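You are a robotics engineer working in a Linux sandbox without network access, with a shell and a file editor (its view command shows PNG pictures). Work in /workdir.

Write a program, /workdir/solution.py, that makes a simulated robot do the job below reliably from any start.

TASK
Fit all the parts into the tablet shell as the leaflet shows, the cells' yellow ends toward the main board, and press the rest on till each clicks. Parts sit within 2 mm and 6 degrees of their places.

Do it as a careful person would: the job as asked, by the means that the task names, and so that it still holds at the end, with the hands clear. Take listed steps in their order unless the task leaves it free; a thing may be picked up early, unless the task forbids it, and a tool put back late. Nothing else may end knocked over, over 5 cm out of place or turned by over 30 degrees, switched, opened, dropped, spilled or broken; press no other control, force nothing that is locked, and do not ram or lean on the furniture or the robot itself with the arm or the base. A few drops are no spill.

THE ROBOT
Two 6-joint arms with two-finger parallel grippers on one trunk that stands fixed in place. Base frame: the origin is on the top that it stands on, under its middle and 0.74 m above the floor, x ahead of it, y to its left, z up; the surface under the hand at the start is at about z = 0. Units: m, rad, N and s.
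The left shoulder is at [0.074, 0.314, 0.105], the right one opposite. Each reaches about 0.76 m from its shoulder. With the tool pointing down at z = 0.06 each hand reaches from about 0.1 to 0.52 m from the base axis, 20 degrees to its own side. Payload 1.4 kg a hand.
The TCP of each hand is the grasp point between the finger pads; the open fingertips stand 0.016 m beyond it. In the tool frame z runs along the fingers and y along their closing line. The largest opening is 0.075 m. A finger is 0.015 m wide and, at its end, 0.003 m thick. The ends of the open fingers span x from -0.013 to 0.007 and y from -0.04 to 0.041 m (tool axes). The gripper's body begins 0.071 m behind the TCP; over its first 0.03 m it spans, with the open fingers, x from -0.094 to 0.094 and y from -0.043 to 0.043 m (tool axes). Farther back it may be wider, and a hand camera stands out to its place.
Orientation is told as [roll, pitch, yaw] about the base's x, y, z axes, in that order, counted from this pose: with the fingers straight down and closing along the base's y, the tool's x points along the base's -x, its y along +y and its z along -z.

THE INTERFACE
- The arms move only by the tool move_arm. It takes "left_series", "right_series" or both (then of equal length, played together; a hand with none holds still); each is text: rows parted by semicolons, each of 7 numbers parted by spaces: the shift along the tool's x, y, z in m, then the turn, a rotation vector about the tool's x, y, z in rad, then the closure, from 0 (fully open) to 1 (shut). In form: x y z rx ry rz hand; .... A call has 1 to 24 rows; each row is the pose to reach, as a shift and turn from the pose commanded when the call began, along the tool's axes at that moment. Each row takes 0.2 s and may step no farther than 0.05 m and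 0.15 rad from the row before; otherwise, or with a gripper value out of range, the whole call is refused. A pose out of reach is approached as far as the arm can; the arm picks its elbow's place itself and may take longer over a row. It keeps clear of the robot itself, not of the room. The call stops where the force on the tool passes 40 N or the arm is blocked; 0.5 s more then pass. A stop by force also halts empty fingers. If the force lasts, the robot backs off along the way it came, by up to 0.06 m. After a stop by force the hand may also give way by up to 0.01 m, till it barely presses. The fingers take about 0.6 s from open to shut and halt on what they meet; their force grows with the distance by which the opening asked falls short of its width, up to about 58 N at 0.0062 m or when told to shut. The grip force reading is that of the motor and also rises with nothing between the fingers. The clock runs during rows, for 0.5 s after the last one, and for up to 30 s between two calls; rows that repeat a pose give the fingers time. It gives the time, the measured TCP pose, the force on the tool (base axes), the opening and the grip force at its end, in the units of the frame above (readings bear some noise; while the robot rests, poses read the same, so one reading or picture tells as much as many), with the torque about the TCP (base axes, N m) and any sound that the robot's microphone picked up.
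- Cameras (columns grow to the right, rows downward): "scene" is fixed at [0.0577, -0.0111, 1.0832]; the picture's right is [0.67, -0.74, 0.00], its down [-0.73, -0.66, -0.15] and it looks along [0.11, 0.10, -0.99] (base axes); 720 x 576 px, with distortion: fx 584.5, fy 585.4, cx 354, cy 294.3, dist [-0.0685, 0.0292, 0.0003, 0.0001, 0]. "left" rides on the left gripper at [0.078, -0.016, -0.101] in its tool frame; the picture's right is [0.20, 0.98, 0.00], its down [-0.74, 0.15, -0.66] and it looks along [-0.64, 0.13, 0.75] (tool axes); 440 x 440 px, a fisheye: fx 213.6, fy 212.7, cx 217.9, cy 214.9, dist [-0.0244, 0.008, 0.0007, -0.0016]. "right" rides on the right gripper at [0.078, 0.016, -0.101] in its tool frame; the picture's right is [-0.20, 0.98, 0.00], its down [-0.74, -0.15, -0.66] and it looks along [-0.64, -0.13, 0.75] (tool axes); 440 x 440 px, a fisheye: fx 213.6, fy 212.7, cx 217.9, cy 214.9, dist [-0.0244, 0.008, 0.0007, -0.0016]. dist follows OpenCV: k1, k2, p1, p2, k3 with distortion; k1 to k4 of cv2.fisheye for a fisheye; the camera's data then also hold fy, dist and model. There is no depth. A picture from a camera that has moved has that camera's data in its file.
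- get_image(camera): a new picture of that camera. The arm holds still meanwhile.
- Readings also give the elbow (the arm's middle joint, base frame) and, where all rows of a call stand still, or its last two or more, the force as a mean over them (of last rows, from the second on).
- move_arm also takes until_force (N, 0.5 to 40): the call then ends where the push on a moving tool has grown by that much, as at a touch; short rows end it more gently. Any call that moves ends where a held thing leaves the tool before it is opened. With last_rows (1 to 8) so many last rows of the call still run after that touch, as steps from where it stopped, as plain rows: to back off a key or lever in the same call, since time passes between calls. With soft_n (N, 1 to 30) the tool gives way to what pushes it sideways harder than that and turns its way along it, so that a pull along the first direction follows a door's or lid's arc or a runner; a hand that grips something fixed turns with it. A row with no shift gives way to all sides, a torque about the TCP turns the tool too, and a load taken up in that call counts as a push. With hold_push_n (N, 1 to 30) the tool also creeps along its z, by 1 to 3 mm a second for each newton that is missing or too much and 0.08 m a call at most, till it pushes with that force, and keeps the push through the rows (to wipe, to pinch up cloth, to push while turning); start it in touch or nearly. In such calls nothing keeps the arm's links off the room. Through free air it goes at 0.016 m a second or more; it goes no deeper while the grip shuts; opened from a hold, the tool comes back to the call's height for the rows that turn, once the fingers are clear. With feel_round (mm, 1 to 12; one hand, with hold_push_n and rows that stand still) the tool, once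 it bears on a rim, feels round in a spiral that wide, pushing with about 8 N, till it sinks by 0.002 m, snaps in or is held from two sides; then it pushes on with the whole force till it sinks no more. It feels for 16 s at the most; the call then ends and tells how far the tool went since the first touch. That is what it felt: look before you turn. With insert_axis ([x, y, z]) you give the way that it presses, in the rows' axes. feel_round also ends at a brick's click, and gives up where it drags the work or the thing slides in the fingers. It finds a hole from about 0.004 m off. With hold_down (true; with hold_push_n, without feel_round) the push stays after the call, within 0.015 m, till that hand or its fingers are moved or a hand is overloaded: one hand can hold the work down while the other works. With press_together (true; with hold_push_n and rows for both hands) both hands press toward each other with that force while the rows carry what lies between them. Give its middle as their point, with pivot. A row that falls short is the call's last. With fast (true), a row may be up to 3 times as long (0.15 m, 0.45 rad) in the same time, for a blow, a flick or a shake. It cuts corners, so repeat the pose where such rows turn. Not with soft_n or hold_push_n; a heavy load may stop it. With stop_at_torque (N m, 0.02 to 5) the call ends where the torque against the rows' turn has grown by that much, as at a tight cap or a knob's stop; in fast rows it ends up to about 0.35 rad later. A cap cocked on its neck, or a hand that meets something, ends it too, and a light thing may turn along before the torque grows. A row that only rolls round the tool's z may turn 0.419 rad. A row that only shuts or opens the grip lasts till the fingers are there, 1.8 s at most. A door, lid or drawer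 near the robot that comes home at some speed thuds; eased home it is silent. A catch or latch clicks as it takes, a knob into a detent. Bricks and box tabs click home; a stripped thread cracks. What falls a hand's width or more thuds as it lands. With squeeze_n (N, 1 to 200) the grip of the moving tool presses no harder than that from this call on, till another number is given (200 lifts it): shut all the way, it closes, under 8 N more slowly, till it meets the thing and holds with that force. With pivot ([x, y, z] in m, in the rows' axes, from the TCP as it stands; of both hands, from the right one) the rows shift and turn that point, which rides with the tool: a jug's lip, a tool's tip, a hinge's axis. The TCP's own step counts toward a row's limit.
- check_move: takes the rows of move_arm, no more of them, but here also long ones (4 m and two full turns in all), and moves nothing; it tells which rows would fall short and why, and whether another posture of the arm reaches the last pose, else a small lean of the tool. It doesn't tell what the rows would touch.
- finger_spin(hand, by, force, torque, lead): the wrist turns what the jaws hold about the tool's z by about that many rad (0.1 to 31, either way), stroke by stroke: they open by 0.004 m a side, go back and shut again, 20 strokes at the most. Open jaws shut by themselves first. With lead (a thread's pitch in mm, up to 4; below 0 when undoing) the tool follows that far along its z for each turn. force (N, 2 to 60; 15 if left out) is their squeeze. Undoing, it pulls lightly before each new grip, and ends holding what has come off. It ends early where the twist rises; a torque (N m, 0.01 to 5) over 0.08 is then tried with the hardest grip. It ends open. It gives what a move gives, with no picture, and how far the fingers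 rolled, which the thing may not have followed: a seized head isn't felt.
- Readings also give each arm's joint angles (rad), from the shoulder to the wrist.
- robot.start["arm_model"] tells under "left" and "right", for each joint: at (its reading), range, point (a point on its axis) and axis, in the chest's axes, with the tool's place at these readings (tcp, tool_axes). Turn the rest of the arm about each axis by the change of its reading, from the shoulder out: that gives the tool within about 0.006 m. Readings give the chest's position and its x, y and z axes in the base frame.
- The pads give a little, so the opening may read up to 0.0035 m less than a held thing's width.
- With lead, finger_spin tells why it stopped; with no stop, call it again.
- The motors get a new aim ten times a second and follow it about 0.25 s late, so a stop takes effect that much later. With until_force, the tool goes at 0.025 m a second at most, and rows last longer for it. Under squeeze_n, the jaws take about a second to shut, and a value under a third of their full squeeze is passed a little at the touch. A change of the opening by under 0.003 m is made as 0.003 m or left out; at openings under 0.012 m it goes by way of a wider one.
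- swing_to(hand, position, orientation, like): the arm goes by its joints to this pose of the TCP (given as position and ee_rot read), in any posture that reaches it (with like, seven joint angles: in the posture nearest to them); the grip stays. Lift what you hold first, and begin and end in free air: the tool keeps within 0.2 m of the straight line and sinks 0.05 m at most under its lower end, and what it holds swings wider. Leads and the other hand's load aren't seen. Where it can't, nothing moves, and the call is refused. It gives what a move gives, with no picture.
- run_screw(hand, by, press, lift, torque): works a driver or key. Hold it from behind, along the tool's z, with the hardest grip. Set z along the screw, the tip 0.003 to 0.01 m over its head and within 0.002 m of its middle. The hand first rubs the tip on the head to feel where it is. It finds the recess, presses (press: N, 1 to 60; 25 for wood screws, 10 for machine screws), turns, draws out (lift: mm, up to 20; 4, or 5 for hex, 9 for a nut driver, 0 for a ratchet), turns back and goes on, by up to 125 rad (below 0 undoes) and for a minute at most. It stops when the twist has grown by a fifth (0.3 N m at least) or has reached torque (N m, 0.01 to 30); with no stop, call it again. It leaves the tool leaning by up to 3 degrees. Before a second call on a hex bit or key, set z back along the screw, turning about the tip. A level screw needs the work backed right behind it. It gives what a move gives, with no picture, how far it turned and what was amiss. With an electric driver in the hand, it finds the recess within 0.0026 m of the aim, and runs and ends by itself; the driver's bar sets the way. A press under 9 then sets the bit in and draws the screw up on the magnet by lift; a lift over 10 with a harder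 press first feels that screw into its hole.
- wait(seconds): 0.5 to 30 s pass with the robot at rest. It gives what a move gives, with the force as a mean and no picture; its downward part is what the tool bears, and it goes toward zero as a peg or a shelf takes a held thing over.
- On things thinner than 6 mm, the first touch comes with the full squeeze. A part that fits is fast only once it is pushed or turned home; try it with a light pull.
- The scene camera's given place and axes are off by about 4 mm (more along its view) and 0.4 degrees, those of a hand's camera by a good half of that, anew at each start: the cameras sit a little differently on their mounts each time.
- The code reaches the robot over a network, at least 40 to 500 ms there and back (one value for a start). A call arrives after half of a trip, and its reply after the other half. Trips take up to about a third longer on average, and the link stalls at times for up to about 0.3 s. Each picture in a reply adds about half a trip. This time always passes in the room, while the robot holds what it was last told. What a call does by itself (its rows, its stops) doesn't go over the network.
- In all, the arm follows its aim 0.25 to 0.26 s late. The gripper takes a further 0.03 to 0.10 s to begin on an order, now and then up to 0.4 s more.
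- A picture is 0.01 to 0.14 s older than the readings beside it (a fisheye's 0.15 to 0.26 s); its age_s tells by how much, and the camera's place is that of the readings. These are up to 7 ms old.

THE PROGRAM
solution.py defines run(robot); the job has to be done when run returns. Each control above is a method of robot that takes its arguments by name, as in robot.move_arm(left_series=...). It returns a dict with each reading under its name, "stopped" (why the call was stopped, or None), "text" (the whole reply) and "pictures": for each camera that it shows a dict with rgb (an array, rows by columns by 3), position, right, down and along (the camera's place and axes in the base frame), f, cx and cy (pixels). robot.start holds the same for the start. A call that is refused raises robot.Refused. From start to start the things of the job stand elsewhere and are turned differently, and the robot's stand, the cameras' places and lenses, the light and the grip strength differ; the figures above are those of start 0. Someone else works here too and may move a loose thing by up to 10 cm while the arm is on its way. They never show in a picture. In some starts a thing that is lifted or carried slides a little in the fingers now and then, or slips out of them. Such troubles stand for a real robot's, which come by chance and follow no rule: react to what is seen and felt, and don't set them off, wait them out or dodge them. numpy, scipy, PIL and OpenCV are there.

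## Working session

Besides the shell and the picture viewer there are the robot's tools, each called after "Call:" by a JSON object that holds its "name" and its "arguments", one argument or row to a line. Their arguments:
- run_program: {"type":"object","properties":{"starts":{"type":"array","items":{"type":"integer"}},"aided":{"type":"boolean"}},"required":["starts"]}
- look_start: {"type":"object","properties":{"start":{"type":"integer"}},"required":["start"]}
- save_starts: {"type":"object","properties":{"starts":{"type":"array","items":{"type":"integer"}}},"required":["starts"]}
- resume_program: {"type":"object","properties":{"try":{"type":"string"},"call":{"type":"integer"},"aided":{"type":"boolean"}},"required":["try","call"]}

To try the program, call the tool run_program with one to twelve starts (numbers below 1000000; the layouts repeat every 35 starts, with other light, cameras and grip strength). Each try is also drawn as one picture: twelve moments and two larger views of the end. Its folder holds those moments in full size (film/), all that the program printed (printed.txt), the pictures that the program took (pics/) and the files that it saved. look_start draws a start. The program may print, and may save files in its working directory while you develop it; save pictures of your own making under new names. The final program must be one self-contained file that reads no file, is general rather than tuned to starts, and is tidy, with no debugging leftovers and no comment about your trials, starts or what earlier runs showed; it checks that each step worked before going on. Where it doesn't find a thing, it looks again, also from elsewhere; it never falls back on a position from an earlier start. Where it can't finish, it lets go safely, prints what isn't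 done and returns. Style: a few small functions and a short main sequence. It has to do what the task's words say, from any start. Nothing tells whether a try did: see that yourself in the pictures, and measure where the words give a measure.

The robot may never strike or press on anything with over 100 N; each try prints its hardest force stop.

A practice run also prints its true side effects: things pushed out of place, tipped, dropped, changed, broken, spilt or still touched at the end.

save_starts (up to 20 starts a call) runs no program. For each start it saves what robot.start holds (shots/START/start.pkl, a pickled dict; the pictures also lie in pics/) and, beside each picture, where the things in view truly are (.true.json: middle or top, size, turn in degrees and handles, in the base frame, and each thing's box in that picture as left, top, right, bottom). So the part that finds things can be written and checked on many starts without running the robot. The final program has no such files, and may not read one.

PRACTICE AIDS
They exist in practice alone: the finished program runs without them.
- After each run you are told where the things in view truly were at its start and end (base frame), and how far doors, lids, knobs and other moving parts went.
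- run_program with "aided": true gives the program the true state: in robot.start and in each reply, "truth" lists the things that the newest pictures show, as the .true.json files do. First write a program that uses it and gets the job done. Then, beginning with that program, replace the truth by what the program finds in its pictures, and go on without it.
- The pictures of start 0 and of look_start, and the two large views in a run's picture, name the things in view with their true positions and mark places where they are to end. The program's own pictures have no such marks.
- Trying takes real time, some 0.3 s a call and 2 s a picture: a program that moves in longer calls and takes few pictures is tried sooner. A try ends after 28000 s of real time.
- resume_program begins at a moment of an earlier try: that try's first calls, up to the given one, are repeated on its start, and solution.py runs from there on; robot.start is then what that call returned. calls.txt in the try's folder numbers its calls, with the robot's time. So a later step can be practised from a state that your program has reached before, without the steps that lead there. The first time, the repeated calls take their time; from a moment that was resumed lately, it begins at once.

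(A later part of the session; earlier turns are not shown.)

```bash
cd /workdir && cat src/p3* src/p4_* src/p4b*
```

```text
# ---------------------------------------------------------------- belief

class World:
    """One Kalman filter over the poses of all bodies, each told relative to its parent."""

    def __init__(self):
        self.bodies, self.cov = [], np.zeros((0, 0))

    def jacobian(self, body, reference=None):
        """How the state moves a body, in its own axes, relative to another."""
        matrix, back = np.zeros((6, len(self.cov))), inv(body.pose())
        for sign, end in ((1, body), (-1, reference)):
            for link in end.chain() if end else []:
                matrix[:, link.slot] += sign * adjoint(back @ link.pose()) @ link.basis
        return matrix

    def shift(self, change):
        for body in self.bodies:
            if change[body.slot].any():
                body.nudge(change[body.slot])

    def tie(self, body, reference, pose, spread):
        """Take in that a body has this pose relative to another; false if that is not believable."""
        slopes, miss = self.jacobian(body, reference), twist(inv(body.seen_from(reference)) @ pose)
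        weight = inv(slopes @ self.cov @ slopes.T + np.diag(np.square(spread)) * MM ** 2)
        if miss @ weight @ miss > 40:
            return False
        gain = self.cov @ slopes.T @ weight
        self.shift(gain @ miss)
        self.cov = self.cov - gain @ slopes @ self.cov
        return True

    def save(self):
        return self.cov.copy(), [dict(vars(body)) for body in self.bodies]

    def restore(self, saved):
        self.cov = saved[0].copy()
        for body, fields in zip(self.bodies, saved[1]):
            vars(body).update(fields)


class Body:
    basis = np.eye(6)

    def __init__(self, world, parent, local, spread, solids=()):
        self.world, self.solids = world, solids
        self.slot = slice(len(world.cov), len(world.cov) + 6)
        world.cov = np.pad(world.cov, (0, 6))
        world.bodies.append(self)
        self.put(parent, local, spread)

    def put(self, parent, local, spread):
        """Forget what was known; spread is along and about the body's axes (mm, mrad)."""
        self.parent, self.local = parent, local
        self.world.cov[self.slot] = self.world.cov[:, self.slot] = 0
        self.loosen(spread)

    def loosen(self, spread):
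        self.world.cov[self.slot, self.slot] += np.diag(np.square(spread)) * MM ** 2

    def nudge(self, step):
        self.local = self.local @ untwist(step)

    def pose(self):
        return self.parent.pose() @ self.local if self.parent else self.local

    def seen_from(self, other):
        return inv(other.pose()) @ self.pose()

    def chain(self):
        return (self.parent.chain() if self.parent else []) + [self]


class Camera(Body):
    gain = None


# ---------------------------------------------------------------- fitting shapes to a picture

TAPS = np.arange(-4., 5)
SPOTS = (np.arange(-19, 19) + .5) / 3
BLUR = np.exp(-.5 * ((TAPS[:, None] - SPOTS) / .9) ** 2).astype(np.float32)
BLUR /= BLUR.sum(1, keepdims=True)
RIDGE = (BLUR[:, 1:] + BLUR[:, :-1]) / 2
BEND = np.diff(BLUR)
CROSS = np.array([(-1, 0, 0), (0, -1, 0), (0, 0, 0), (0, 1, 0), (1, 0, 0)])
STAGES = [(6, .5, (2.5, 2, 1.5, 1.2, 1, .7, .7)), (3, .25, (1, .7, .7, .5, .5)), (2, .25, (.5, .4, .4, .4))]
TRUST, SOFT, CAP, GLARE = .3, 2., 100, 205
ANY = (120, 0, 0, 70)
RANDOM = np.random.default_rng(0)


def directions(image):
    """Per pixel, the doubled angle of the edge there as a vector, at most 1 long."""
    soft = cv2.GaussianBlur(image, (0, 0), .7)
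    gx, gy = cv2.Sobel(soft, -1, 1, 0) / 8, cv2.Sobel(soft, -1, 0, 1) / 8
    weight = 1 / ((gx * gx + gy * gy).sum(2) + 25)
    return np.dstack([(gx * gx - gy * gy).sum(2) * weight, 2 * (gx * gy).sum(2) * weight])


class View:
    """A picture in brightness and two colour differences, with its lens."""

    def __init__(self, picture, camera):
        self.picture, self.camera, self.focal, self.known = picture, camera, picture['f'], None
        rgb = picture['rgb'].astype(np.float32)
        self.free = np.zeros(rgb.shape[:2], np.uint8)
        self.free[2:-2, 2:-2] = 1
        if picture['model'] == 'fisheye':
            v, u = np.indices(self.free.shape)
            gripper = (v > 290) & (abs(u - picture['cx']) < 135)
            self.free[gripper | (np.hypot(u - picture['cx'], v - picture['cy']) > 219)] = 0
        if camera.gain is None:
            light = rgb[self.free > 0]
            low, high = np.percentile(light.min(1), (60, 90))
            camera.gain = np.median(light[(low <= light.min(1)) & (light.min(1) <= high)], 0) / 182
        self.ycc = (rgb / camera.gain @ YCC.T).astype(np.float32)
        self.lines = directions(self.ycc * np.float32([1, 1.5, 1.5])) * self.free[..., None]

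    def project(self, points):
        lens, (x, y, z) = self.picture, np.moveaxis(points, -1, 0)
        d = lens['dist']
        if lens['model'] == 'fisheye':
            r = np.hypot(x, y) + 1e-12
            angle = np.minimum(np.arctan2(r, z), 1.7)
            q = angle * angle
            k = angle * (1 + q * (d[0] + q * (d[1] + q * (d[2] + q * d[3])))) / r
            u, v = x * k, y * k
        else:
            x, y = x / np.maximum(z, MM), y / np.maximum(z, MM)
            q = np.minimum(x * x + y * y, 1.2)
            k = 1 + q * (d[0] + q * (d[1] + q * d[4]))
            u = x * k + 2 * d[2] * x * y + d[3] * (q + 2 * x * x)
            v = y * k + 2 * d[3] * x * y + d[2] * (q + 2 * y * y)
        return np.stack([lens['f'] * u + lens['cx'], lens['fy'] * v + lens['cy']], -1).astype(np.float32)

    def sample(self, image, points, how=cv2.INTER_LINEAR):
        return cv2.remap(image, self.project(points), None, how)


class Sketch:
    """Solids as a camera sees them."""

    def __init__(self, view, bodies):
        self.view, self.bodies = view, bodies
        back = inv(view.camera.pose())
        self.poses = [back @ body.pose() for body in bodies]
        self.solids = [(b, solid) for b, body in enumerate(bodies) for solid in body.solids]
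        self.paints = np.concatenate([[ANY]] + [solid.paint for _, solid in self.solids]).astype(np.float32)
        self.solid_of = np.concatenate([[-1]] + [[k] * len(s.paint) for k, (_, s) in enumerate(self.solids)])
        self.body_of = np.array([b for b, _ in self.solids] + [-1])[self.solid_of]
        self.cones = []
        for b, solid in self.solids:
            corners = unit(apply(self.poses[b], solid.corners))
            axis = unit(corners.sum(0))
            self.cones.append((axis, np.arccos(min(1, (corners @ axis).min()))))

    def cast(self, rays, slack):
        """Face and depth that each ray meets; rays come in bundles slack px wide."""
        middle, rays, first = unit(rays[:, rays.shape[1] // 2]), rays.astype(np.float32), 1
        depth, face = np.full(rays.shape[:2], np.inf, np.float32), np.zeros(rays.shape[:2], int)
        for (b, solid), (axis, cone) in zip(self.solids, self.cones):
            near = np.flatnonzero(middle @ axis > np.cos(min(3, cone + slack / self.view.focal)))
            normals = solid.normals @ self.poses[b][:3, :3].T
            offsets = (solid.offsets + normals @ self.poses[b][:3, 3]).astype(np.float32)[:, None, None]
            front = offsets[:, 0, 0] < 0
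            if len(near) and front.any():
                along = np.tensordot(normals.astype(np.float32), rays[near], (1, 2))
                enter = offsets[front] / np.minimum(along[front], -1e-9)
                leave = (offsets[~front] / np.maximum(along[~front], 1e-9)).min(0)
                hit = enter.max(0)
                i, j = np.nonzero((hit < leave) & (hit < depth[near]))
                depth[near[i], j] = hit[i, j]
                face[near[i], j] = first + solid.face[front][enter[:, i, j].argmax(0)]
            first += len(solid.paint)
        return face, depth

    def trace(self, wanted):
        """Spread points over the wanted bodies' visible edges; false if there are none."""
        view = self.view
        lines = [apply(self.poses[b], s.edges[:None if self.bodies[b] in wanted else 0]) for b, s in self.solids]
        solid = np.repeat(np.arange(len(lines)), [len(line) for line in lines])
        lines = np.concatenate(lines)
        span = norm(unit(lines[:, 0]) - unit(lines[:, 1]), axis=1) * view.focal
        count = np.where(span < 1.5, 0, np.maximum(1, np.round(span / np.clip(span / 8, 3, 8)))).astype(int)
        i = np.repeat(np.arange(len(lines)), count)
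        share = (np.arange(len(i)) - np.repeat(np.cumsum(count) - count, count) + .5) / count[i]
        run = lines[i, 1] - lines[i, 0]
        self.points = lines[i, 0] + run * share[:, None]
        self.across, self.length, solid = unit(np.cross(self.points, run)), span[i] / count[i], solid[i]
        if len(solid):
            keep = view.sample(view.free, self.rays(TAPS[[0, -1]]), cv2.INTER_NEAREST).all(1)
            self.points, self.across, self.length, solid = (a[keep] for a in (self.points, self.across, self.length, solid))
        if len(solid):
            face, depth = self.cast(self.rays(np.array([-.1, .1])), 2)
            own = (self.solid_of[face] == solid[:, None]) & (abs(depth.T - norm(self.points, axis=1)).T < 2 * MM)
            keep = (face[:, 0] != face[:, 1]) & own.any(1)
            self.points, self.across, self.length, solid = (a[keep] for a in (self.points, self.across, self.length, solid))
        self.owner = np.array([b for b, _ in self.solids])[solid]
        self.used, self.which = np.unique(self.owner, return_inverse=True)
        return len(solid) > 0

    def rays(self, pixels):
        return unit(self.points)[:, None] + self.across[:, None] * pixels[:, None] / self.view.focal

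    def motions(self, world):
        """How the state moves each traced body, in the camera's axes."""
        return np.concatenate([adjoint(self.poses[b]) @ world.jacobian(self.bodies[b], self.view.camera)
                               for b in self.used])

    def slopes(self, way):
        """How those motions move each point the given way in the picture (px)."""
        rows = np.zeros((len(way), len(self.used), 6))
        scale = self.view.focal / norm(self.points, axis=1)[:, None]
        rows[np.arange(len(way)), self.which] = np.c_[way, np.cross(self.points, way)] * scale
        return rows.reshape(len(way), -1)

    def expect(self):
        """Mean colours across each edge point, and the weights of brightness and of hue."""
        face, depth = self.cast(self.rays(SPOTS), 8)
        paint = self.paints[face]
        mean = BLUR @ paint[..., :3]
        faces = BLUR @ ((face[:, :, None] == face[:, None]) * paint[..., 3:] ** 2) @ BLUR.T
        self.contrast = mean.var(1).sum(-1) + np.trace(faces, 0, 1, 2) / len(TAPS) - faces.mean((1, 2))
        front = self.body_of[np.where(depth[:, 1:] < depth[:, :-1], face[:, 1:], face[:, :-1])]
        jump = (face[:, 1:] != face[:, :-1]) * (abs(np.diff(paint[..., 0])) + paint[:, 1:, 3] + paint[:, :-1, 3])
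        faces += (RIDGE * (jump * np.where(front != self.owner[:, None], 2, .1))[:, None] ** 2) @ RIDGE.T
        faces += (BEND * (SOFT * jump[:, None]) ** 2) @ BEND.T
        shade, grain = np.exp(-.5 * ((TAPS[:, None] - TAPS) / 4) ** 2), 6 * np.eye(len(TAPS))
        level, hue = mean[..., :1], mean[..., 1:]
        bright = faces + .04 * level @ level.transpose(0, 2, 1) + .01 * level.mean(1)[:, None] ** 2 * shade + grain
        tint = .1 * faces + .05 * hue @ hue.transpose(0, 2, 1) + 9 * shade + grain
        return mean, inv(bright).astype(np.float32), inv(tint).astype(np.float32)

    def compare(self, reach, step):
        """Likelihood of each edge point lying at each shift across its edge."""
        view, (mean, bright, tint) = self.view, self.expect()
        rays = self.rays(np.arange(TAPS[0] - reach, TAPS[-1] + reach + 1e-6, step))
        along = np.cross(unit(self.points), self.across)[:, None] / view.focal
        seen = sum(view.sample(view.ycc, rays + side * along, cv2.INTER_CUBIC) for side in (-.8, .8)) / 2
        self.shifts = np.arange(-reach, reach + 1e-6, step)
        seen = seen[:, np.arange(len(self.shifts))[:, None] + np.round((TAPS - TAPS[0]) / step).astype(int)]
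        miss = seen - mean[:, None]
        cost = sum(((miss[..., c] @ w) * miss[..., c]).sum(-1) for c, w in enumerate((bright, tint, tint)))
        contrast = np.minimum(seen.var(2).sum(-1), np.minimum(self.contrast / 4, CAP)[:, None])
        self.like = ((contrast + 20) / (cost + 12)) ** 6
        self.like /= self.like.max(1, keepdims=True)
        self.colours = seen[:, len(self.shifts) // 2].mean(1), mean.mean(1)

    def pull(self, shift, sigma):
        """Slope and curvature of each point's blurred log-likelihood, outliers discounted."""
        miss = (self.shifts - shift[:, None]) / sigma
        mass = self.like * np.exp(-.5 * miss * miss)
        total = mass.sum(1) + 1e-9
        inlier = total / (total + .2 * sigma / (self.shifts[1] - self.shifts[0]) * self.like.mean(1))
        mean = (mass * miss).sum(1) / total
        self.good = inlier * np.clip(1 - (mass * miss * miss).sum(1) / total + mean * mean, .1, 1)
        return inlier * mean / sigma, self.good / sigma ** 2

    def support(self, *bodies):
        """Share of the bodies' edge points that lie on a matching edge, and their number."""
        own = np.isin(self.owner, [b for b, body in enumerate(self.bodies) if body in bodies])
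        return (self.good[own] > .3).sum() / (own.sum() + 1), own.sum()

    def novelty(self, body, known):
        """Share of a body's matched edges that is left after those that another sketch explains as well."""
        hidden = Sketch(self.view, [body]).cast(known.rays(np.array([-1., 0, 1])), 3)[0].any(1)
        return max(0, 1 - known.length @ (hidden & (known.good > .3)) / (self.length @ (self.good > .3) + 1))

    def likeness(self, body):
        """How much of the body's visible surface, and of its worst large patch, has its colours; and how much is visible."""
        view, b = self.view, self.bodies.index(body)
        corners, ticks = np.concatenate([solid.corners for solid in body.solids]), np.linspace(.05, .95, 20)
        grid = corners.min(0) + np.ptp(corners, axis=0) * [(x, y, .8) for x in ticks for y in ticks]
        rays = unit(apply(self.poses[b], grid))[:, None] + CROSS / view.focal
        face = self.cast(rays, 3)[0]
        middle, inside = face[:, 2], view.sample(view.free, rays, cv2.INTER_NEAREST).all(1)
        shown = (self.body_of[face] == b).all(1) & inside
        if shown.sum() < 20:
            return 0, 0
        seen, face = view.sample(view.ycc, rays)[shown, 2], face[shown]
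        paint, blend = self.paints[face].mean(1), self.paints[face].std(1)
        light = np.clip(seen[:, :1] / paint[:, :1], .4, 1.5)
        hue = norm(seen[:, 1:] - light * paint[:, 1:3], axis=1) - norm(blend[:, 1:3], axis=1)
        alike = hue < 10 + .4 * light[:, 0] * norm(paint[:, 1:3], axis=1)
        alike &= abs(seen[:, 0] - paint[:, 0]) < 10 + 1.8 * paint[:, 3] + .3 * paint[:, 0] + blend[:, 0]
        alike |= seen[:, 0] > GLARE
        count = np.bincount(face[:, 2])
        worst = min((np.bincount(face[:, 2], alike) / np.maximum(count, 1))[count >= 16], default=1)
        colour = ((seen * paint[:, :3])[:, 1:].sum(1).mean() + 25) / ((light * paint[:, 1:3] ** 2).sum(1).mean() + 25)
        return alike.mean() * min(1, .2 + 2 * worst) * np.clip(2 * colour, 0, 1), (self.body_of[middle] == b).mean() * inside.mean()


def rough_fit(world, sketch, state, tries=1200):
    """Draw poses from their uncertainty and close in on those whose edges run along the picture's."""
    view, motions, sight = sketch.view, sketch.motions(world), unit(sketch.points)
    along, pixels = np.cross(sight, sketch.across), view.project(sight)
    value, vector = np.linalg.eigh(motions @ world.cov @ motions.T)
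    vector, size = vector[:, value > 1e-10], np.sqrt(value[value > 1e-10])
    steps = [view.project(sight + way / view.focal) - pixels for way in (sketch.across, along)]
    flow = sum(step[:, :, None] * (sketch.slopes(way) @ (vector * size))[:, None]
               for step, way in zip(steps, (sketch.across, along))).reshape(2 * len(sight), -1)
    angle = 2 * np.arctan2(steps[1][:, 1], steps[1][:, 0])
    want = -np.c_[np.cos(angle), np.sin(angle)].astype(np.float32)
    now = vector.T @ motions @ state / size
    mean, cov, best = now, np.eye(len(now)), now[None]
    for _ in range(8):
        spread = np.sqrt((flow @ cov * flow).sum() / len(flow))
        if spread < 1:
            break
        draws = np.r_[best[:1], RANDOM.multivariate_normal(mean, cov, tries, method='eigh')]
        spots = ((draws - now) @ flow.T).reshape(len(draws), -1, 2).astype(np.float32) + pixels
        lines = cv2.GaussianBlur(view.lines, (0, 0), np.clip(spread / 4, 1, 5))
        score = np.einsum('hij,ij->h', cv2.remap(lines, spots, None, cv2.INTER_NEAREST), want)
        best = draws[np.argsort(-score)[:tries // 50]]
        mean, cov = best.mean(0), .15 * cov + 1.2 * np.atleast_2d(np.cov(best.T))
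    return world.cov @ motions.T @ (vector / size) @ best[:5].mean(0)


def fit(world, view, bodies, wanted, rough=1, stages=STAGES):
    """Update the belief so that the wanted bodies' edges match the picture; the other bodies only hide them."""
    state = np.zeros(len(world.cov))
    for stage in [None] * rough + stages:
        sketch = Sketch(view, bodies)
        if not (wanted and sketch.trace(wanted)):
            world.shift(-state)
            return None
        if stage is None:
            new = rough_fit(world, sketch, state)
        else:
            sketch.compare(*stage[:2])
            motions, slopes = sketch.motions(world), sketch.slopes(sketch.across)
            gain, now, shift = world.cov @ motions.T, motions @ state, np.zeros(len(slopes))
            prior = motions @ gain
            for sigma in stage[2]:
                slope, weight = sketch.pull(shift, sigma)
                info = TRUST * (slopes.T * weight) @ slopes
                solve = inv(np.eye(len(prior)) + info @ prior)
                answer = solve @ (TRUST * slopes.T @ (slope + weight * shift) + info @ now)
                shift = slopes @ (prior @ answer - now)
            new = gain @ answer
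        world.shift(new - state)
        state = new
    world.cov -= gain @ solve @ info @ gain.T
    world.cov = (world.cov + world.cov.T) / 2
    sketch.shift = shift
    return sketch


# ---------------------------------------------------------------- searching a picture

def top_view(view, centre, reach, pitch, height):
    """The picture laid onto a level square, and where it shows anything."""
    ticks = (np.arange(4 * round(reach / pitch)) - .5) * pitch / 2 - reach
    grid = np.stack(np.broadcast_arrays(centre[0] + ticks, centre[1] + ticks[:, None], height), -1)
    points = apply(inv(view.camera.pose()), grid)
    shown = view.sample(view.free, points, cv2.INTER_NEAREST) * (unit(points)[..., 2] > .3)
    image = cv2.resize(view.sample(view.ycc, points), None, None, .5, .5, cv2.INTER_AREA)
    return image, cv2.erode(shown, np.ones((7, 7)))[::2, ::2].astype(np.float32)


def stencil(solids, yaw, pitch):
    """Colours of the solids from above, their weights, and the edges' directions."""
    half = int(max(norm(solid.corners[:, :2], axis=1).max() for solid in solids) / pitch) + 3
    image = np.zeros((6 * half + 3, 6 * half + 3, 5), np.float32)
    faces = np.zeros(image.shape[:2], np.uint8)
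    solids = sorted(solids, key=lambda solid: solid.offsets[0])
    for k, solid in enumerate(solids):
        ring = apply(flat(yaw=yaw), solid.corners[len(solid.corners) // 2:])[:, :2] * 3 / pitch + 3 * half + 1
        cv2.fillConvexPoly(faces, np.round(ring * 16).astype(np.int32), k + 1, cv2.LINE_8, 4)
    paints = np.array([(0, 0, 0, 0, 0)] + [(*solid.paint[0], 1) for solid in solids], np.float32)
    image = paints[faces]
    colour, spread, cover = [cv2.resize(image[..., c], None, None, 1 / 3, 1 / 3, cv2.INTER_AREA) for c in (slice(3), 3, 4)]
    colour, spread = colour / np.maximum(cover, .1)[..., None], spread / np.maximum(cover, .1)
    unrest = (cv2.dilate(colour, None) - cv2.erode(colour, None)).max(2)
    weight = (cover > .99) / (spread ** 2 + (unrest / 4) ** 2 + 150)
    return colour, weight / weight.sum(), directions(np.dstack([colour * cover[..., None], 60 * cover]))


def search(view, solids, centre, reach, pitch, height, yaws=(0, 2 * np.pi), most=20):
    """The likeliest level poses of a shape within reach of a place, by its edges and colours."""
    top = max(solid.offsets[0] for solid in solids)
    size = max(norm(solid.corners[:, :2], axis=1).max() for solid in solids)
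    reach = round((reach + size) / pitch) * pitch
    image, shown = top_view(view, centre, reach, pitch, height + top)
    scale, shape = np.float32([1, 2, 2]), [fft.next_fast_len(len(image), True)] * 2
    spectrum = lambda layers: fft.rfft2(np.moveaxis(layers, 2, 0).astype(np.float32), shape)
    layers = np.dstack([directions(image), image * scale, ((image * scale) ** 2).sum(2), shown]) * shown[..., None]
    layers, best, angle = spectrum(layers), np.full(shape, -9.), np.zeros(shape)
    for yaw in np.arange(*yaws, min(.2, 1.6 * pitch / size)):
        colour, weight, lines = stencil(solids, yaw, pitch)
        colour, half = colour * scale, len(weight) // 2
        own = spectrum(np.dstack([lines / norm(lines, axis=2).sum(), colour * weight[..., None], weight,
                                  (colour ** 2).sum(2) * weight])).conj()
        both = own * layers
        sums = [both[:2].sum(0), both[2:5].sum(0), both[5], both[6], own[5] * layers[6]]
        edges, cross, seen, drawn, share = np.roll(fft.irfft2(np.array(sums), shape), (half, half), (1, 2))
        light = np.clip(cross / np.maximum(drawn, 1), .6, 1.5)
        cost = np.maximum(0, seen / light ** 2 - 2 * cross / light + drawn) / np.maximum(share, .01)
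        score = edges - cost / (cost + 1500) - (share < .5)
        angle[score > best], best = yaw, np.maximum(score, best)
    peaks = np.argwhere((best == cv2.dilate(best, np.ones((7, 7)))) & (best > -.6))
    peaks = sorted(map(tuple, peaks), key=lambda peak: -best[peak])[:most]
    return [(best[v, u], flat(centre[0] + u * pitch - reach, centre[1] + v * pitch - reach, height, angle[v, u]))
            for v, u in peaks]
```

```bash
cd /workdir && cat src/p5*
```

```text
# ---------------------------------------------------------------- arms

DOWN = np.diag([-1., 1, -1, 1])
TIP = flat(0, 0, .017)
OPEN = .075
JOINTS = [0, 1, 3, 4, 5, 6]
SLOP = np.array([2.5, 2.5, 2.5, 12, 12, 12])
CRUISE = .06
SQUEEZE = 18
MARGIN = .07
UPRIGHT = np.array([0, -.15, 1.1, .7, np.pi / 2, 0])


def camera_pose(picture):
    axes = np.transpose([picture['right'], picture['down'], picture['along']])
    return frame(picture['position'], Rotation.from_matrix(axes).as_matrix())


class Linkage(Body):
    """The tool where the joint readings put it once their unknown offsets are added."""

    def __init__(self, world, model, chest):
        super().__init__(world, None, np.eye(4), [60] * 6)
        axes, points = unit(np.array(model['axis'])[JOINTS]), np.array(model['point'])[JOINTS] + chest
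        self.rest, self.limits = np.array(model['at'])[JOINTS], np.array(model['range'])[JOINTS].T
        self.limits[0, 2] = max(self.limits[0, 2], .25)
        self.tcp = frame(np.add(model['tcp'], chest), Rotation.from_matrix(np.transpose(model['tool_axes'])).as_matrix()) @ TIP
        self.screws = np.zeros((6, 4, 4))
        self.screws[:, :3, :3] = np.cross(np.eye(3), axes[:, None])
        self.screws[:, :3, 3] = np.cross(points, axes)
        self.base, self.sense = points[0], np.sign(axes[0, 2])
        self.wrist = inv(self.tcp) @ [*points[4], 1]
        self.angles, self.offsets = self.rest, np.zeros(6)

    def nudge(self, step):
        self.offsets = self.offsets + step
        self.local, self.basis = self.forward(self.angles + self.offsets)

    def forward(self, angles):
        """Tool poses and Jacobians (tool axes) for any number of postures."""
        turn = (angles - self.rest)[..., None, None]
        links = np.eye(4) + np.sin(turn) * self.screws + (1 - np.cos(turn)) * (self.screws @ self.screws)
        pose, columns = np.broadcast_to(self.tcp, links.shape[:-3] + (4, 4)), []
        for k in reversed(range(6)):
            columns.insert(0, (inv(pose) @ self.screws[k] @ pose)[..., [0, 1, 2, 2, 0, 1], [3, 3, 3, 1, 2, 0]])
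            pose = links[..., k, :, :] @ pose
        return pose, np.stack(columns, -1)

    def wrists(self, angles):
        """Where the outermost motor of the wrist is."""
        return self.forward(np.where(np.arange(6) == 5, self.rest, angles + self.offsets))[0] @ self.wrist

    def inverse(self, goals, angles=None):
        """Joint readings that bring the fingertips to any number of poses, and what they miss them by.

        Where a joint meets its limit, the orientation gives way and not the position."""
        if angles is None:
            wrist = (goals @ [-.044, 0, -.187, 1])[..., :3] - self.base
            swing = np.arctan2(wrist[..., 1], wrist[..., 0])
            roll = (swing - np.arctan2(-goals[..., 0, 1], goals[..., 1, 1]) + np.pi) % (2 * np.pi) - np.pi
            angles = np.stack(np.broadcast_arrays(self.sense * swing, .4, 1.6, 1.1, np.pi / 2, self.sense * roll), -1)
        low, high, weight = self.limits[0] + MARGIN, self.limits[1] - MARGIN, np.repeat([1, .03], 3)
        for _ in range(25):
            angles = np.clip(angles, low, high)
            pose, jacobian = self.forward(angles + self.offsets)
            miss, free = twist(inv(pose) @ goals), True
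            for _ in range(2):
                back = np.swapaxes(jacobian * weight[:, None] * free, -1, -2)
                normal = back @ np.swapaxes(back, -1, -2) + 1e-6 * np.eye(6)
                step = np.linalg.solve(normal, back @ (miss * weight)[..., None])[..., 0]
                free = np.where(step > 0, angles < high, angles > low)[..., None, :]
            if abs(step).max() < 1e-5:
                break
            angles = angles + step / np.maximum(1, abs(step).max(-1, keepdims=True) / .4)
        return np.clip(angles, low, high), miss


class Arm:
    def __init__(self, robot, world, side, sounds):
        self.robot, self.world, self.side, self.sounds = robot, world, side, sounds
        start = robot.start
        self.links = Linkage(world, start['arm_model'][side], np.array(start['chest position']))
        self.tool = Body(world, self.links, np.eye(4), SLOP)
        self.fingers = [Body(world, self.tool, np.eye(4), [0] * 6, finger_shape(s)) for s in (-1, 1)]
        self.barred, self.parked, self.leant = [], False, False
        self.read(start)
        self.aim, self.opening = self.links.angles, self.width
        self.lag = np.array([[-3, -12, -5, -3, -4, -4.5], [3, 10, 6, 3, 4, 4.5]]) * MM
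        self.camera = Camera(world, self.tool, inv(self.reading) @ camera_pose(start['pictures'][side]), [2.5] * 3 + [5] * 3)

    def read(self, reply):
        """Take over a reply's readings; the farther the arm went, the less is known of its play."""
        links, value = self.links, lambda name: np.array(reply[f'{self.side}_{name}'])
        self.reading = frame(value('position'), Rotation.from_euler('xyz', value('ee_rot')).as_matrix()) @ DOWN @ TIP
        before, angles = links.angles, value('joint angles')[JOINTS]
        pose, jacobian = links.forward(angles)
        links.angles = angles + np.linalg.lstsq(jacobian, twist(inv(pose) @ self.reading), .01)[0] / 2
        links.nudge(0)
        keep, cov = min(.95, np.exp(-norm(links.angles - before))), self.world.cov
        cov[self.tool.slot] *= keep
        cov[:, self.tool.slot] *= keep
        self.tool.local = untwist(keep * twist(self.tool.local))
        self.tool.loosen(np.sqrt(1 - keep ** 2) * SLOP)
        self.width, self.force = float(value('grip_width')), value('contact_force')
        for finger, side in zip(self.fingers, (-1, 1)):
            finger.put(self.tool, flat(y=side * self.width / 2), [0, .2, 0, 0, 0, 0])
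        for line in re.findall('heard: (.*)', reply['text']):
            self.sounds += re.findall('snap|pop', line)

    def posture(self, goals):
        """Joint readings at which the tool truly has these poses."""
        return self.links.inverse(goals @ inv(self.tool.local))[0]

    def series(self, steps):
        closure = np.clip(1 - self.opening / OPEN, 0, 1)
        return {self.side + '_series': ';'.join(' '.join(f'{value:.6f}' for value in (*step, closure)) for step in steps)}

    def steps(self, postures):
        """The rows that lead from the present aim through these postures."""
        steps = twist(TIP @ inv(self.links.forward(self.aim)[0]) @ self.links.forward(np.array(postures))[0] @ inv(TIP))
        for before, turn in zip(steps[:, 3:], steps[1:, 3:]):
            if norm(turn - before) > np.pi:
                turn -= 2 * np.pi * unit(turn)
        return steps

    def send(self, steps, **options):
        """Play rows, each a shift and turn of the TCP; false if the call was stopped or fell short."""
        try:
            reply = self.robot.move_arm(**self.series(steps), **options)
        except self.robot.Refused:
            note('   ! refused [refused')  # dev
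            return False
        self.read(reply)
        self.leant = bool(re.search('leant on|on something outside', reply['text']))
        return not (reply['stopped'] or self.leant or 'out of reach' in reply['text'])

    def play(self, postures):
        for k in range(0, len(postures), 24):
            steps, self.aim = self.steps(postures[k:k + 24]), postures[k:k + 24][-1]
            if not self.send(steps):
                self.sync()
                return False
        return True

    def path(self, start, end, rows):
        """Postures from start to end, eased at both ends, within the size of a row."""
        while True:
            share = np.linspace(0, 1, rows + 1)[:, None]
            postures = start + (end - start) * (share - .5 * np.sin(2 * np.pi * share) / (2 * np.pi))
            poses = self.links.forward(postures)[0] @ inv(TIP)
            steps = twist(inv(poses[:-1]) @ poses[1:])
            sizes = np.c_[norm(steps[:, :3], axis=1) / .048, norm(steps[:, 3:], axis=1) / .145, abs(np.diff(postures, axis=0)) / .16]
            excess = sizes.max()
            if excess <= 1:
                return list(postures[1:])
            rows = max(rows + 1, int(rows * excess))

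    def drive(self, targets, rows=1):
        """Move through these postures; the last aim lies beyond its own by what friction holds back."""
        travel = targets[-1] - ([self.links.angles] + targets)[-2]
        way, joints = np.sign(travel) * (abs(travel) > .001), np.arange(6)
        side = (way > 0).astype(int)
        lead = np.where(way == 0, self.lag.mean(0), self.lag[side, joints])
        postures, start = [self.aim], self.links.angles
        for target in targets[:-1] + [targets[-1] + lead]:
            postures += self.path(postures[-1], target, rows)
        done = self.play(postures[1:])
        if done and abs(self.links.angles - self.aim).max() > .035:
            note('   late', self.links.angles - self.aim)  # dev
            done = self.play([self.aim] * 3) and abs(self.links.angles - self.aim).max() < .035
            if not done:
                self.sync()
        if self.leant:
            self.barred.append(targets[-1])
            self.play(self.path(self.aim, start, 2))
        if done and self.tool.pose()[2, 3] > .002:
            left = targets[-1] - self.links.angles
            gain = np.where(left * way > .8 * abs(travel), .8, .4)
            self.lag[side, joints] += gain * np.clip(left, -.006, .006) * (way != 0)
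            self.lag = np.clip(self.lag, -.025, .025)
        return done

    def go(self, goal, rows=2):
        return self.drive([self.posture(goal)], rows)

    def route(self, goal):
        """Postures that rise, cross the table without swinging wide, and come down to a pose."""
        start, base = self.tool.pose(), self.links.base[:2]
        if norm(twist(inv(start) @ goal) / [.03, .03, .1, .5, .5, .5]) < 1:
            return [self.posture(goal)]
        ends = np.array([raised(pose, max(0, CRUISE - pose[2, 3])) for pose in (start, goal)])
        first, last = self.posture(ends)
        share = np.linspace(0, 1, 2 + int(abs(last - first)[[0, 1]].max() / .35))[:, None]
        postures = first + (last - first) * share
        poses = self.links.forward(postures + self.links.offsets)[0]
        chord = poses[0, :3, 3] + (poses[-1, :3, 3] - poses[0, :3, 3]) * share
        out = poses[:, :2, 3] - base
        radius = np.minimum(norm(out, axis=1), np.maximum(.2, norm(chord[:, :2] - base, axis=1)))
        poses[:, :3, 3] = np.c_[base + unit(out) * radius[:, None], chord[:, 2]]
        return [*self.links.inverse(poses, postures)[0]] + [self.posture(goal)] * int(goal[2, 3] < CRUISE)

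    def travel(self, goal):
        return self.drive(self.route(goal))

    def admits(self, goal):
        """Ask the robot whether it would bring the tool to a pose; what it won't is avoided from then on."""
        postures = [self.aim] + self.route(goal)
        postures = np.concatenate([np.linspace(a, b, 2 + int(abs(b - a).max() / .5))[1:] for a, b in zip(postures, postures[1:])])[-24:]
        text = self.robot.check_move(**self.series(self.steps(postures)))['text']
        if re.search(rf'\b{len(postures)} \(row', text):
            self.barred.append(postures[-1])
            return False
        return True

    def grip(self, opening, squeeze=SQUEEZE):
        self.opening = opening
        return self.send(np.zeros((2, 6)), squeeze_n=squeeze)

    def push(self, force):
        """Press straight down with the fingertips."""
        return self.send(np.zeros((8, 6)), hold_push_n=force, insert_axis=(-self.tool.pose()[2, :3]).tolist())

    def shift(self, by, shares):
        """Move the aim by these shares of a shift, wherever it lies."""
        self.send(np.outer(shares, [*by @ self.tool.pose()[:3, :3], 0, 0, 0]))

    def ease(self):
        """Take the pressure off and come clear."""
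        height = self.reading[2, 3]
        for _ in range(8):
            self.shift((0, 0, .015), (1, 2, 3))
            if self.reading[2, 3] > height + .012:
                break
        self.sync()

    def sync(self):
        """Command an absolute pose, so that the commanded pose is known again."""
        self.aim = self.links.angles
        pose = self.links.forward(self.aim)[0] @ inv(TIP) @ DOWN
        with contextlib.suppress(self.robot.Refused):
            self.read(self.robot.swing_to(hand=self.side, position=pose[:3, 3].tolist(),
                                          orientation=Rotation.from_matrix(pose[:3, :3]).as_euler('xyz').tolist()))

    def park(self, parked):
        """Stand the arm upright, out of the other's way, or bring it down again."""
        folded = flat(*self.links.base[:2], .14) @ flat(.2) @ DOWN
        if parked and not self.parked:
            self.parked = self.travel(folded)
            if self.parked:
                self.drive([UPRIGHT])
        elif self.parked and not parked:
            self.parked = False
            self.drive([self.posture(folded)])

    def rest(self):
        self.read(self.robot.wait(seconds=.5))

    def view(self):
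        time.sleep(.2)
        return View(self.robot.get_image(camera=self.side)['pictures'][self.side], self.camera)
```

```bash
cd /workdir && cat src/p6* src/p7*
```

```text
# ---------------------------------------------------------------- what lies where

FOUND = .5
NEARBY, EVERYWHERE = .11, .7
EYE, SIGHT = np.array([.078, 0, -.118]), np.array([(-.65, 0, .76), (-.76, 0, -.65)])


class Unfinished(Exception):
    pass


class Thing(Body):
    def __init__(self, world, name):
        super().__init__(world, None, np.eye(4), [0] * 6, SHAPES[name])
        self.name, self.found, self.seat, self.failed, self.decoys = name, False, None, [], []
        self.corners = np.concatenate([solid.corners for solid in self.solids])
        self.radius = norm(self.corners[:, :2], axis=1).max()
        self.faint = .15 if name in SHINY else .3
        self.basis = np.diag([1, 1, 1, 1, 1, name != 'motor'])

    def place(self):
        return self.pose()[:3, 3]


def headroom(points, things, margin=0):
    """How far each point can sink till it meets the table or one of the things."""
    room = points[..., 2].copy()
    for thing in things:
        pose = thing.pose()
        near = norm(points[..., :2] - pose[:2, 3], axis=-1) < thing.radius + margin
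        for solid in thing.solids if near.any() else []:
            normals = solid.normals @ pose[:3, :3].T
            gap = (points[near] - pose[:3, 3]) @ normals.T - solid.offsets - margin * (abs(normals[:, 2]) < .7)
            up = normals[:, 2] >= 0
            meets = gap / (normals[:, 2] + np.where(up, 1e-6, -1e-6))
            enter, leave = meets[:, up].max(1), meets[:, ~up].min(1)
            room[near] = np.minimum(room[near], np.where(enter <= leave, enter, np.inf))
    return room


class Bench:
    """The arms, the shell, the trays and the parts, and the ways to find and follow them."""

    def __init__(self, robot):
        self.robot, self.world, self.sounds = robot, World(), []
        self.arms = [Arm(robot, self.world, side, self.sounds) for side in ('left', 'right')]
        self.camera = Camera(self.world, None, camera_pose(robot.start['pictures']['scene']), [4, 4, 6, 7, 7, 7])
        self.shell, self.trays = Thing(self.world, 'shell'), [Thing(self.world, name) for name in STANDS]
        self.shell.local, self.parts = flat(.3, .1, 0, -np.pi / 2), []
        for tray in self.trays:
            for name, x, y, yaw in STANDS[tray.name]:
                self.parts.append(Thing(self.world, name))
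                if name not in STREWN:
                    self.parts[-1].put(tray, flat(x * MM, y * MM, .012, np.radians(yaw)), [.4, .4, .1, 2, 2, 10])

    def known(self, but=None):
        return [thing for thing in [self.shell, *self.trays, *self.parts] if thing.found and thing is not but]

    def around(self, view):
        """The known things that are near enough to count in a picture, and the fingers."""
        eye = view.camera.pose()[:3, 3]
        things = [thing for thing in self.known() if norm(thing.place()[:2] - eye[:2]) < thing.radius + 1.3 * eye[2]]
        return things + sum([arm.fingers for arm in self.arms if arm.camera is view.camera], [])

    def track(self, view, but, rough):
        """Fit the known things, but some, to a picture; gives the shell or tray that fills most of it if that doesn't match."""
        things, saved = self.around(view), self.world.save()
        wanted = [thing for thing in things if thing not in but and thing.parent not in but[1:]]
        for attempt in range(3):
            sketch = fit(self.world, view, things, wanted, rough + attempt)
            marks = [(*sketch.support(stand), stand) for stand in [self.shell, *self.trays]] if sketch else [(0, 0, None)]
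            share, points, stand = max(marks, key=lambda mark: mark[1])
            record('track', view, sketch, stand and stand.name, share, points)  # dev
            if share > .4 or points < 80 and (share > .25 or attempt == 2 or points < 30):
                view.known = sketch
                return None
            self.world.restore(saved)
        return stand

    def orient(self, view, part=None, rough=1):
        """Place a picture among the known things other than a part, searching for one that is not where it should be."""
        stand = self.track(view, [part], rough)
        if not stand:
            return True
        before = self.world.save()
        if not self.find(stand, view, stand.place(), .14):
            return stand not in (self.shell, part and part.parent) and not self.track(view, [part, stand], 1)
        pose, moved = stand.seen_from(view.camera), self.world.save()
        self.world.restore(before)
        if not self.world.tie(stand, view.camera, pose, [3, 3, 3, 15, 15, 15]):
            note('   moved', stand.name)  # dev
            self.world.restore(moved)
        return not self.track(view, [part], 1)

    def match(self, view, thing, rough):
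        """Fit one thing, with what it carries, to a picture.

        Tells how well it is seen, at how many points, and how much that counts where it wasn't known to lie."""
        things = self.around(view)
        things += [thing] * (thing not in things)
        wanted = [other for other in things if other is thing or other.parent is thing]
        sketch = fit(self.world, view, things, wanted, rough)
        share, points = sketch.support(*wanted) if sketch else (0, 0)
        (likeness, visible), weight = sketch.likeness(thing) if points else (0, 0), 1
        if points and thing in self.parts:
            weight = min(1, .25 + visible) ** 2 * (sketch.novelty(thing, view.known) if view.known else 1)
        elif points:
            weight = min(1, points / 250)
        record('match', view, sketch, thing.name, share, points, likeness, weight, *thing.place()[:2] * 1e3)  # dev
        return share * likeness, points, weight

    def look(self, arm, part, slack=None, rough=0, blind=False):
        """Follow the hand and a part in a new picture; tells how well the part is seen, below 0 if nothing fits.

        A part that matches clearly better within the slack around its place is taken to have moved.
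        A blind look follows the hand alone."""
        view = arm.view()
        if not self.orient(view, part, rough):
            arm.rest()
            return -1
        if blind:
            return 0
        before = self.world.save()
        score, points, _ = self.match(view, part, 0)
        best, bar = self.world.save(), score + 2 / np.sqrt(points + 40)
        for _ in range(2):
            if slack and bar < .85:
                self.world.restore(before)
                part.loosen(slack)
                other = self.match(view, part, 2)[0]
                if other > bar:
                    note('   shifted', twist(inv(before[1][self.world.bodies.index(part)]['local']) @ part.local) * 1e3)  # dev
                    score, bar, best = other, other, self.world.save()
        if slack and score < .7 and part.parent is not arm.tool:
            self.world.restore(before)
            other = self.find(part, view, part.place(), .04, max(FOUND, bar))
            if other:
                return other
        self.world.restore(best)
        return score

    def lay(self, thing, pose, eye):
        """Suppose a thing at a level pose, slid along the line of sight till it rests on what is known."""
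        thing.found = True
        if thing not in self.parts:
            thing.put(None, pose, [15, 15, .5, 3, 3, 80])
            for part in self.parts:
                part.found |= part.parent is thing
            return
        guess = pose[:3, 3].copy()
        for _ in range(2):
            height = np.percentile(self.ground(thing, pose, .8)[1], 70)
            pose = frame(guess + (eye - guess) * (height - guess[2]) / (eye[2] - guess[2]), pose[:3, :3])
        thing.put(None, pose, [6, 6, 3, 90, 90, 100])

    def ground(self, part, pose, share):
        """Points on that share of a part's underside, and the height of what is known to lie below them."""
        ticks = np.linspace(-share, share, 11)
        footprint = part.corners.max(0) * list(itertools.product(ticks, ticks, [0]))
        points = apply(pose, footprint)
        return footprint, points[:, 2] - headroom(points, self.known(part))

    def settle(self, part):
        """Suppose a part tilted as it would come to rest on what is under it."""
        x, y, _ = part.place()
        level = flat(x, y, 0, heading(part.pose()))
        footprint, height = self.ground(part, level, 1)
        plane = optimize.linprog([1, 0, 0], -np.c_[np.ones(len(height)), footprint[:, :2]], -height, bounds=(None, None)).x
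        pitch, roll = np.arcsin(np.clip(plane[1:], -.7, .7))
        part.put(None, level @ frame((0, 0, plane[0]), (roll, -pitch, 0)), [3, 3, 1.5, 50, 50, 60])

    def allowed(self, thing, place):
        """False for places off the table, on the leaflet or taken by a like part."""
        if not self.shell.found:
            return .1 < place[0] < .5
        x, y, _ = apply(inv(self.shell.pose()), place)
        twins = [other for other in self.known(thing) if other.name == thing.name]
        left, far = (-.58, .3 if x < -.24 else .17) if thing.name in (*STREWN, *STANDS) else (-.42, .15)
        return (-.36 < y < far and left < x < .52
                and all(norm(twin.place()[:2] - place[:2]) > .8 * twin.corners.max(0)[:2].min() for twin in twins))

    def find(self, thing, view, centre, reach, bar=FOUND):
        """Search a picture for a thing within reach of a place; tells how well it is seen, 0 if not above the bar."""
        eye, saved, best = view.camera.pose()[:3, 3], self.world.save(), (bar, None)
        if thing in self.parts:
            pitch, span = max(eye[2] / view.focal, thing.radius / 18), np.pi / SYMMETRY.get(thing.name, 2)
            guesses = search(view, thing.solids, centre, reach, pitch, .012, heading(thing.pose()) + np.array([-span, span]))
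        else:
            load = [solid.moved(part.local) for part in self.parts if part.parent is thing for solid in part.solids]
            pitch = .007 if thing is self.shell else .004
            guesses = search(view, thing.solids + load, centre, reach, pitch, 0, (-2.5, -.6))
        guesses = [pose for _, pose in guesses if abs(pose[:2, 3] - centre[:2]).max() < reach + .01 and self.allowed(thing, pose[:3, 3])]
        for pose in guesses[:6] if thing in self.parts else guesses[:2] * 3:
            self.lay(thing, pose, eye)
            score, _, weight = self.match(view, thing, 2)
            score *= weight * .75 ** sum(norm(decoy - thing.place()) < thing.radius for decoy in thing.decoys)
            if score > best[0]:
                best = score, self.world.save()
            self.world.restore(saved)
        if best[1] and thing in self.parts:
            self.world.restore(best[1])
            self.settle(thing)
            score, _, weight = self.match(view, thing, 1)
            if score * weight > .95 * best[0]:
                best = score * weight, self.world.save()
                note('   settled', thing.pose()[2, :2] * 1e3)  # dev
        if best[1]:
            self.world.restore(best[1])
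            note('found', thing.name, 'score %.2f' % best[0], thing.place() * 1e3, np.degrees(heading(thing.pose())))  # dev
        return best[0] if best[1] else 0

    def use(self, arm):
        self.arms[1 - self.arms.index(arm)].park(True)
        arm.park(False)
        return arm

    def overlook(self, spots, weights, sharp):
        """A picture that shows much of these spots, best from within a distance; lowers the weights of those it shows."""
        places = RANDOM.normal(RANDOM.choice(spots, 800, p=weights / weights.sum()), .06)
        poses = np.array([flat(x if self.shell.found else min(x, .33), y, z, yaw) @ frame(turn=(0, lean, 0)) @ DOWN for (x, y, _), z, yaw, lean
                          in zip(places, *RANDOM.uniform((.06, -2.5, -.4), (.15, 2.5, 0), (800, 3)).T)])
        sights = (spots - poses[:, None, :3, 3]) @ poses[:, :3, :3] - EYE
        ahead, down = np.moveaxis(unit(sights) @ SIGHT.T, -1, 0)
        shown = (ahead > .68) * (down < -.22) * np.minimum(1, sharp / norm(sights, axis=-1)) ** 4
        arm, k = choose(self, poses, -3 * np.log(shown @ weights + 1e-9), 2.5)
        if arm is None:
            return self.scene()
        arm.opening = OPEN
        arm.travel(poses[k])
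        weights *= 1 - .85 * shown[k]
        return arm.view()

    def scene(self):
        return View(self.robot.get_image(camera='scene')['pictures']['scene'], self.camera)

    def seek(self, things, place, reach):
        """Look around a place, ever farther and from other sides, till all these things are found."""
        grid = itertools.product(np.arange(0, .56, .025), np.arange(-.9, .7, .025), [.01])
        spots = np.array([spot for spot in grid if self.allowed(things[0], spot)])
        weights, size = (1 + (norm(spots - place, axis=1) / reach) ** 2) ** -3, min(thing.radius for thing in things)
        for k in range(30):
            view = self.scene() if k % 5 == 0 and size > .04 else self.overlook(spots, weights, .17 + 3 * size)
            eye = view.camera.pose()[:3, 3]
            area = min((place, min(EVERYWHERE, reach * (1 + k / 8))), (eye, 1.3 * eye[2]), key=lambda area: area[1])
            for thing in things if self.orient(view) else []:
                if not thing.found:
                    self.find(thing, view, *area, np.clip(FOUND + .05 - k / 100, .35, FOUND))
            if all(thing.found for thing in things):
                return
        raise Unfinished(f'the {next(thing.name for thing in things if not thing.found)} is not found')

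    def survey(self):
        for arm in self.arms:
            arm.sync()
            fit(self.world, arm.view(), arm.fingers, arm.fingers)
        self.seek([self.shell], np.array([.28, -.15, 0]), .4)
        self.orient(self.scene())
        note('scene', self.shell.place() * 1e3, np.degrees(heading(self.shell.pose())))  # dev
        self.seek(self.trays + [part for part in self.parts if not part.parent], self.shell.place(), EVERYWHERE)


# ---------------------------------------------------------------- choosing a grip

HULL = np.array([(.076, 0, -.14, 1), (-.01, .064, -.09, 1), (-.01, -.064, -.09, 1), (-.056, 0, -.13, 1)])
BULK = np.array([.015, .03, .03, .06, .055])
GAP, EDGE = .0035, .005
Way = collections.namedtuple('Way', 'cost arm grip width shallow mark target')


def strain(bench, arm, poses):
    """Cost of bringing the tool to each pose and just above it: infinite out of reach, high near obstacles."""
    links, both = arm.links, np.array([poses, raised(poses, .015)])
    angles, miss = links.inverse(both)
    reached = ((norm(miss[..., :3], axis=-1) < MM) & (norm(miss[..., 3:], axis=-1) < .01)).all(0)
    spare = np.minimum(angles - links.limits[0], links.limits[1] - angles).min((0, -1))
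    hull = np.concatenate([np.swapaxes(poses @ HULL.T, -1, -2), links.wrists(angles[0])[..., None, :]], -2)[..., :3]
    x, y, z = np.moveaxis(apply(inv(bench.shell.pose()), hull), -1, 0)
    base = np.where(z < .19, .085 - norm(hull[..., :2] - links.base[:2], axis=-1), -1)
    post, wall, table = .08 - norm(hull[..., :2] - (-.04, 0), axis=-1), x - .5, .02 - z
    leaflet, rack = np.minimum(y - .18 - .25 * z, .26 - abs(x - .04)), np.minimum(y - .16 - .6 * z, -.4 - x)
    crowded = np.maximum(0, (np.max([base, post, wall, table, leaflet, rack], 0) + BULK).max(-1))
    reached &= (wall + BULK).max(-1) < .024
    for posture in arm.barred:
        reached &= norm((angles[0] - posture) / [.1, .1, .1, .1, .1, .3], axis=-1) > 1
    return np.where(reached, 12 * np.maximum(0, .2 - spare) + 150 * crowded, np.inf)


def finger_room(poses, widths, gap, things):
    """How far the tool can sink from each pose, with the fingers anywhere from widths apart to gap wider a side."""
    rings = [(x, y, 0) for x in (-.0053, -.0018, .0018, .0053) for y in np.linspace(0, gap + .0028, 3)]
    rings += [(x, y, z) for x, z in ((-.0085, -.004), (-.012, -.008), (-.017, -.013)) for y in (.001, gap + .0035)]
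    points = np.array(rings) + np.multiply.outer(widths, [0, .5, 0])[..., None, :]
    points = np.concatenate([points, points * [1, -1, 1]], -2)
    points = points @ np.swapaxes(poses[..., :3, :3], -1, -2) + poses[..., None, :3, 3]
    return headroom(points, things, .0007).min(-1)


def grips(bench, part, pose, gap=GAP):
    """Ways to take a part at a pose: tool poses in its axes, widths, whether the tips must touch down, marks, costs."""
    ways = itertools.product(enumerate(HANDLES[part.name]), (0, 2), np.arange(-5, 4) / 10, (0, -.15, .15))
    poses, sizes, marks, costs = [], [], [], []
    for (k, (x, y, quarter, *size)), half, lean, roll in ways:
        if lean < -.25 or not roll:
            poses.append(flat(x * MM, y * MM, 0, (quarter + half) * np.pi / 2) @ frame(turn=(roll, lean, 0)) @ DOWN)
            sizes.append(size)
            marks.append((k, half, lean > .15))
            costs.append(4 * abs(lean) + 12 * lean ** 2 + 25 * abs(roll) + .06 * np.hypot(x, y) + .01 * size[0]
                         + 1.5 * part.failed.count(marks[-1]))
    poses, (widths, top, lowest) = np.array(poses), np.transpose(sizes) * MM
    dip = .0053 * abs(poses[:, 2, 0])
    ground = -finger_room(pose @ poses, widths, gap, bench.known(part)) - max(0, -pose[2, 3])
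    ground = np.maximum(ground, lowest + dip)
    bite = top + dip - ground
    shallow = bite < .004
    poses[:, 2, 3] = np.where(shallow, ground, np.maximum(top - .0045 + dip / 2, ground + .0007))
    return poses, widths, shallow, marks, costs + np.maximum(0, .003 - bite) * 700 + 4 * (bite < .0016) + 8 * (bite < .0005)


def release_height(bench, part, target, poses, widths):
    """How high above a target the part is let go, so that the fingers stay clear."""
    return np.maximum(.0033, .0012 - finger_room(target @ poses, widths, .002, bench.known(part)))


def choose(bench, poses, costs, limit=np.inf):
    """The arm and the number of the cheapest tool pose within a limit of strain that the robot agrees to, if there is one."""
    while True:
        strains = np.array([strain(bench, arm, poses) for arm in bench.arms])
        moves = [3 * arm.parked + norm(twist(inv(arm.tool.pose()) @ poses)[:, 3:], axis=1) / 2 for arm in bench.arms]
        total = np.where(strains < limit, strains, np.inf) + costs + moves
        a, k = np.unravel_index(total.argmin(), total.shape)
        if total[a, k] == np.inf:
            return None, None
        if bench.use(bench.arms[a]).admits(poses[k]):
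            return bench.arms[a], k


def pressing(bench, point):
    """The arm and the turn of its tool for pressing on a point with the lower edge of the fingertips."""
    ways = list(itertools.product(np.arange(16) * np.pi / 8, (-.12, -.25, -.4, -.55, .12, .25)))
    turns = np.array([flat(yaw=yaw) @ frame(turn=(0, lean, 0)) @ DOWN @ flat(np.sign(lean) * EDGE) for yaw, lean in ways])
    arm, k = choose(bench, flat(*point) @ turns, np.array([5 * abs(lean) + (lean > 0) for _, lean in ways]))
    if arm is None:
        raise Unfinished('a seat is out of reach')
    return arm, turns[k]


def free_seats(bench, part):
    seats = [flat(*np.array(seat) * MM) for seat in SEATS[part.name]]
    taken = [other.seat for other in bench.parts if other.seat is not None and other is not part]
    return [seat for seat in seats if not any(np.allclose(seat, other) for other in taken)]


def resting_spots(bench, part):
    """Free places on the table in front of the shell, in the shell's axes."""
    shell = bench.shell.pose()
    spots = [flat(x, -.097 - part.radius, 0, yaw) for x in np.arange(-2, 3) * .06 for yaw in np.arange(8) * np.pi / 4]
    ring = np.array(list(itertools.product(np.linspace(-1, 1, 9), np.linspace(-1, 1, 9), [0]))) * (part.corners.max(0) + .012)
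    points = np.array([apply(shell @ spot, ring) for spot in spots])
    free = (headroom(points, bench.known(part)) > points[..., 2] - MM).all(1)
    for x, y, _ in [(0, 0, 0)] + [arm.links.base for arm in bench.arms]:
        free &= (norm(points[..., :2] - (x, y), axis=-1) > (.11 if y else .06)).all(1)
    return [spot for spot, ok in zip(spots, free) if ok]


def cheapest(bench, part):
    """The cheapest way to take a part to a seat, or to a spot to regrip it at."""
    poses, widths, shallow, marks, costs = grips(bench, part, part.pose())
    shell, seats, ways = bench.shell.pose(), free_seats(bench, part), [Way(np.inf, *[None] * 6)]
    picks = {arm: costs + strain(bench, arm, part.pose() @ poses) + .5 * arm.parked for arm in bench.arms}

    def offer(targets, extras):
        for arm, pick in picks.items():
            best = np.argsort(pick)[:min(np.isfinite(pick).sum(), 1500 // len(targets))]
            if len(best):
                total = pick[best] + strain(bench, arm, shell @ np.array(targets)[:, None] @ poses[best])
                for target, extra, row in zip(targets, extras, total):
                    row = row + 500 * release_height(bench, part, shell @ target, poses[best], widths[best])
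                    k = best[row.argmin()]
                    ways.append(Way(row.min() + extra, arm, poses[k], widths[k], shallow[k], marks[k], target))

    offer(seats, [0] * len(seats))
    spots = resting_spots(bench, part) if min(way.cost for way in ways) > 5.7 and seats[0][2, 3] < .02 else []
    if spots:
        plain = poses[(np.array(marks)[:, 0] < 2) & (poses[:, 2, 2] < -.99)]
        onward = [strain(bench, arm, shell @ np.array(spots)[:, None] @ plain)
                  + strain(bench, arm, shell @ np.array(seats)[:, None] @ plain).min(0) for arm in bench.arms]
        offer(spots, 3 + np.min(onward, (0, 2)))
    return min(ways, key=lambda way: way.cost)


def plan(bench, part):
    """The cheapest way that the robot agrees to."""
    while True:
        way = cheapest(bench, part)
        if way.cost == np.inf:
            raise Unfinished(f'the {part.name} is out of reach')
        note('  plan %.1f' % way.cost, way.arm.side, 'lean %.2f' % way.grip[2, 0], way.mark, way.shallow, way.target[:3, 3] * 1e3)  # dev
        if all(bench.use(way.arm).admits(pose @ way.grip) for pose in (part.pose(), bench.shell.pose() @ way.target)):
            return way
```

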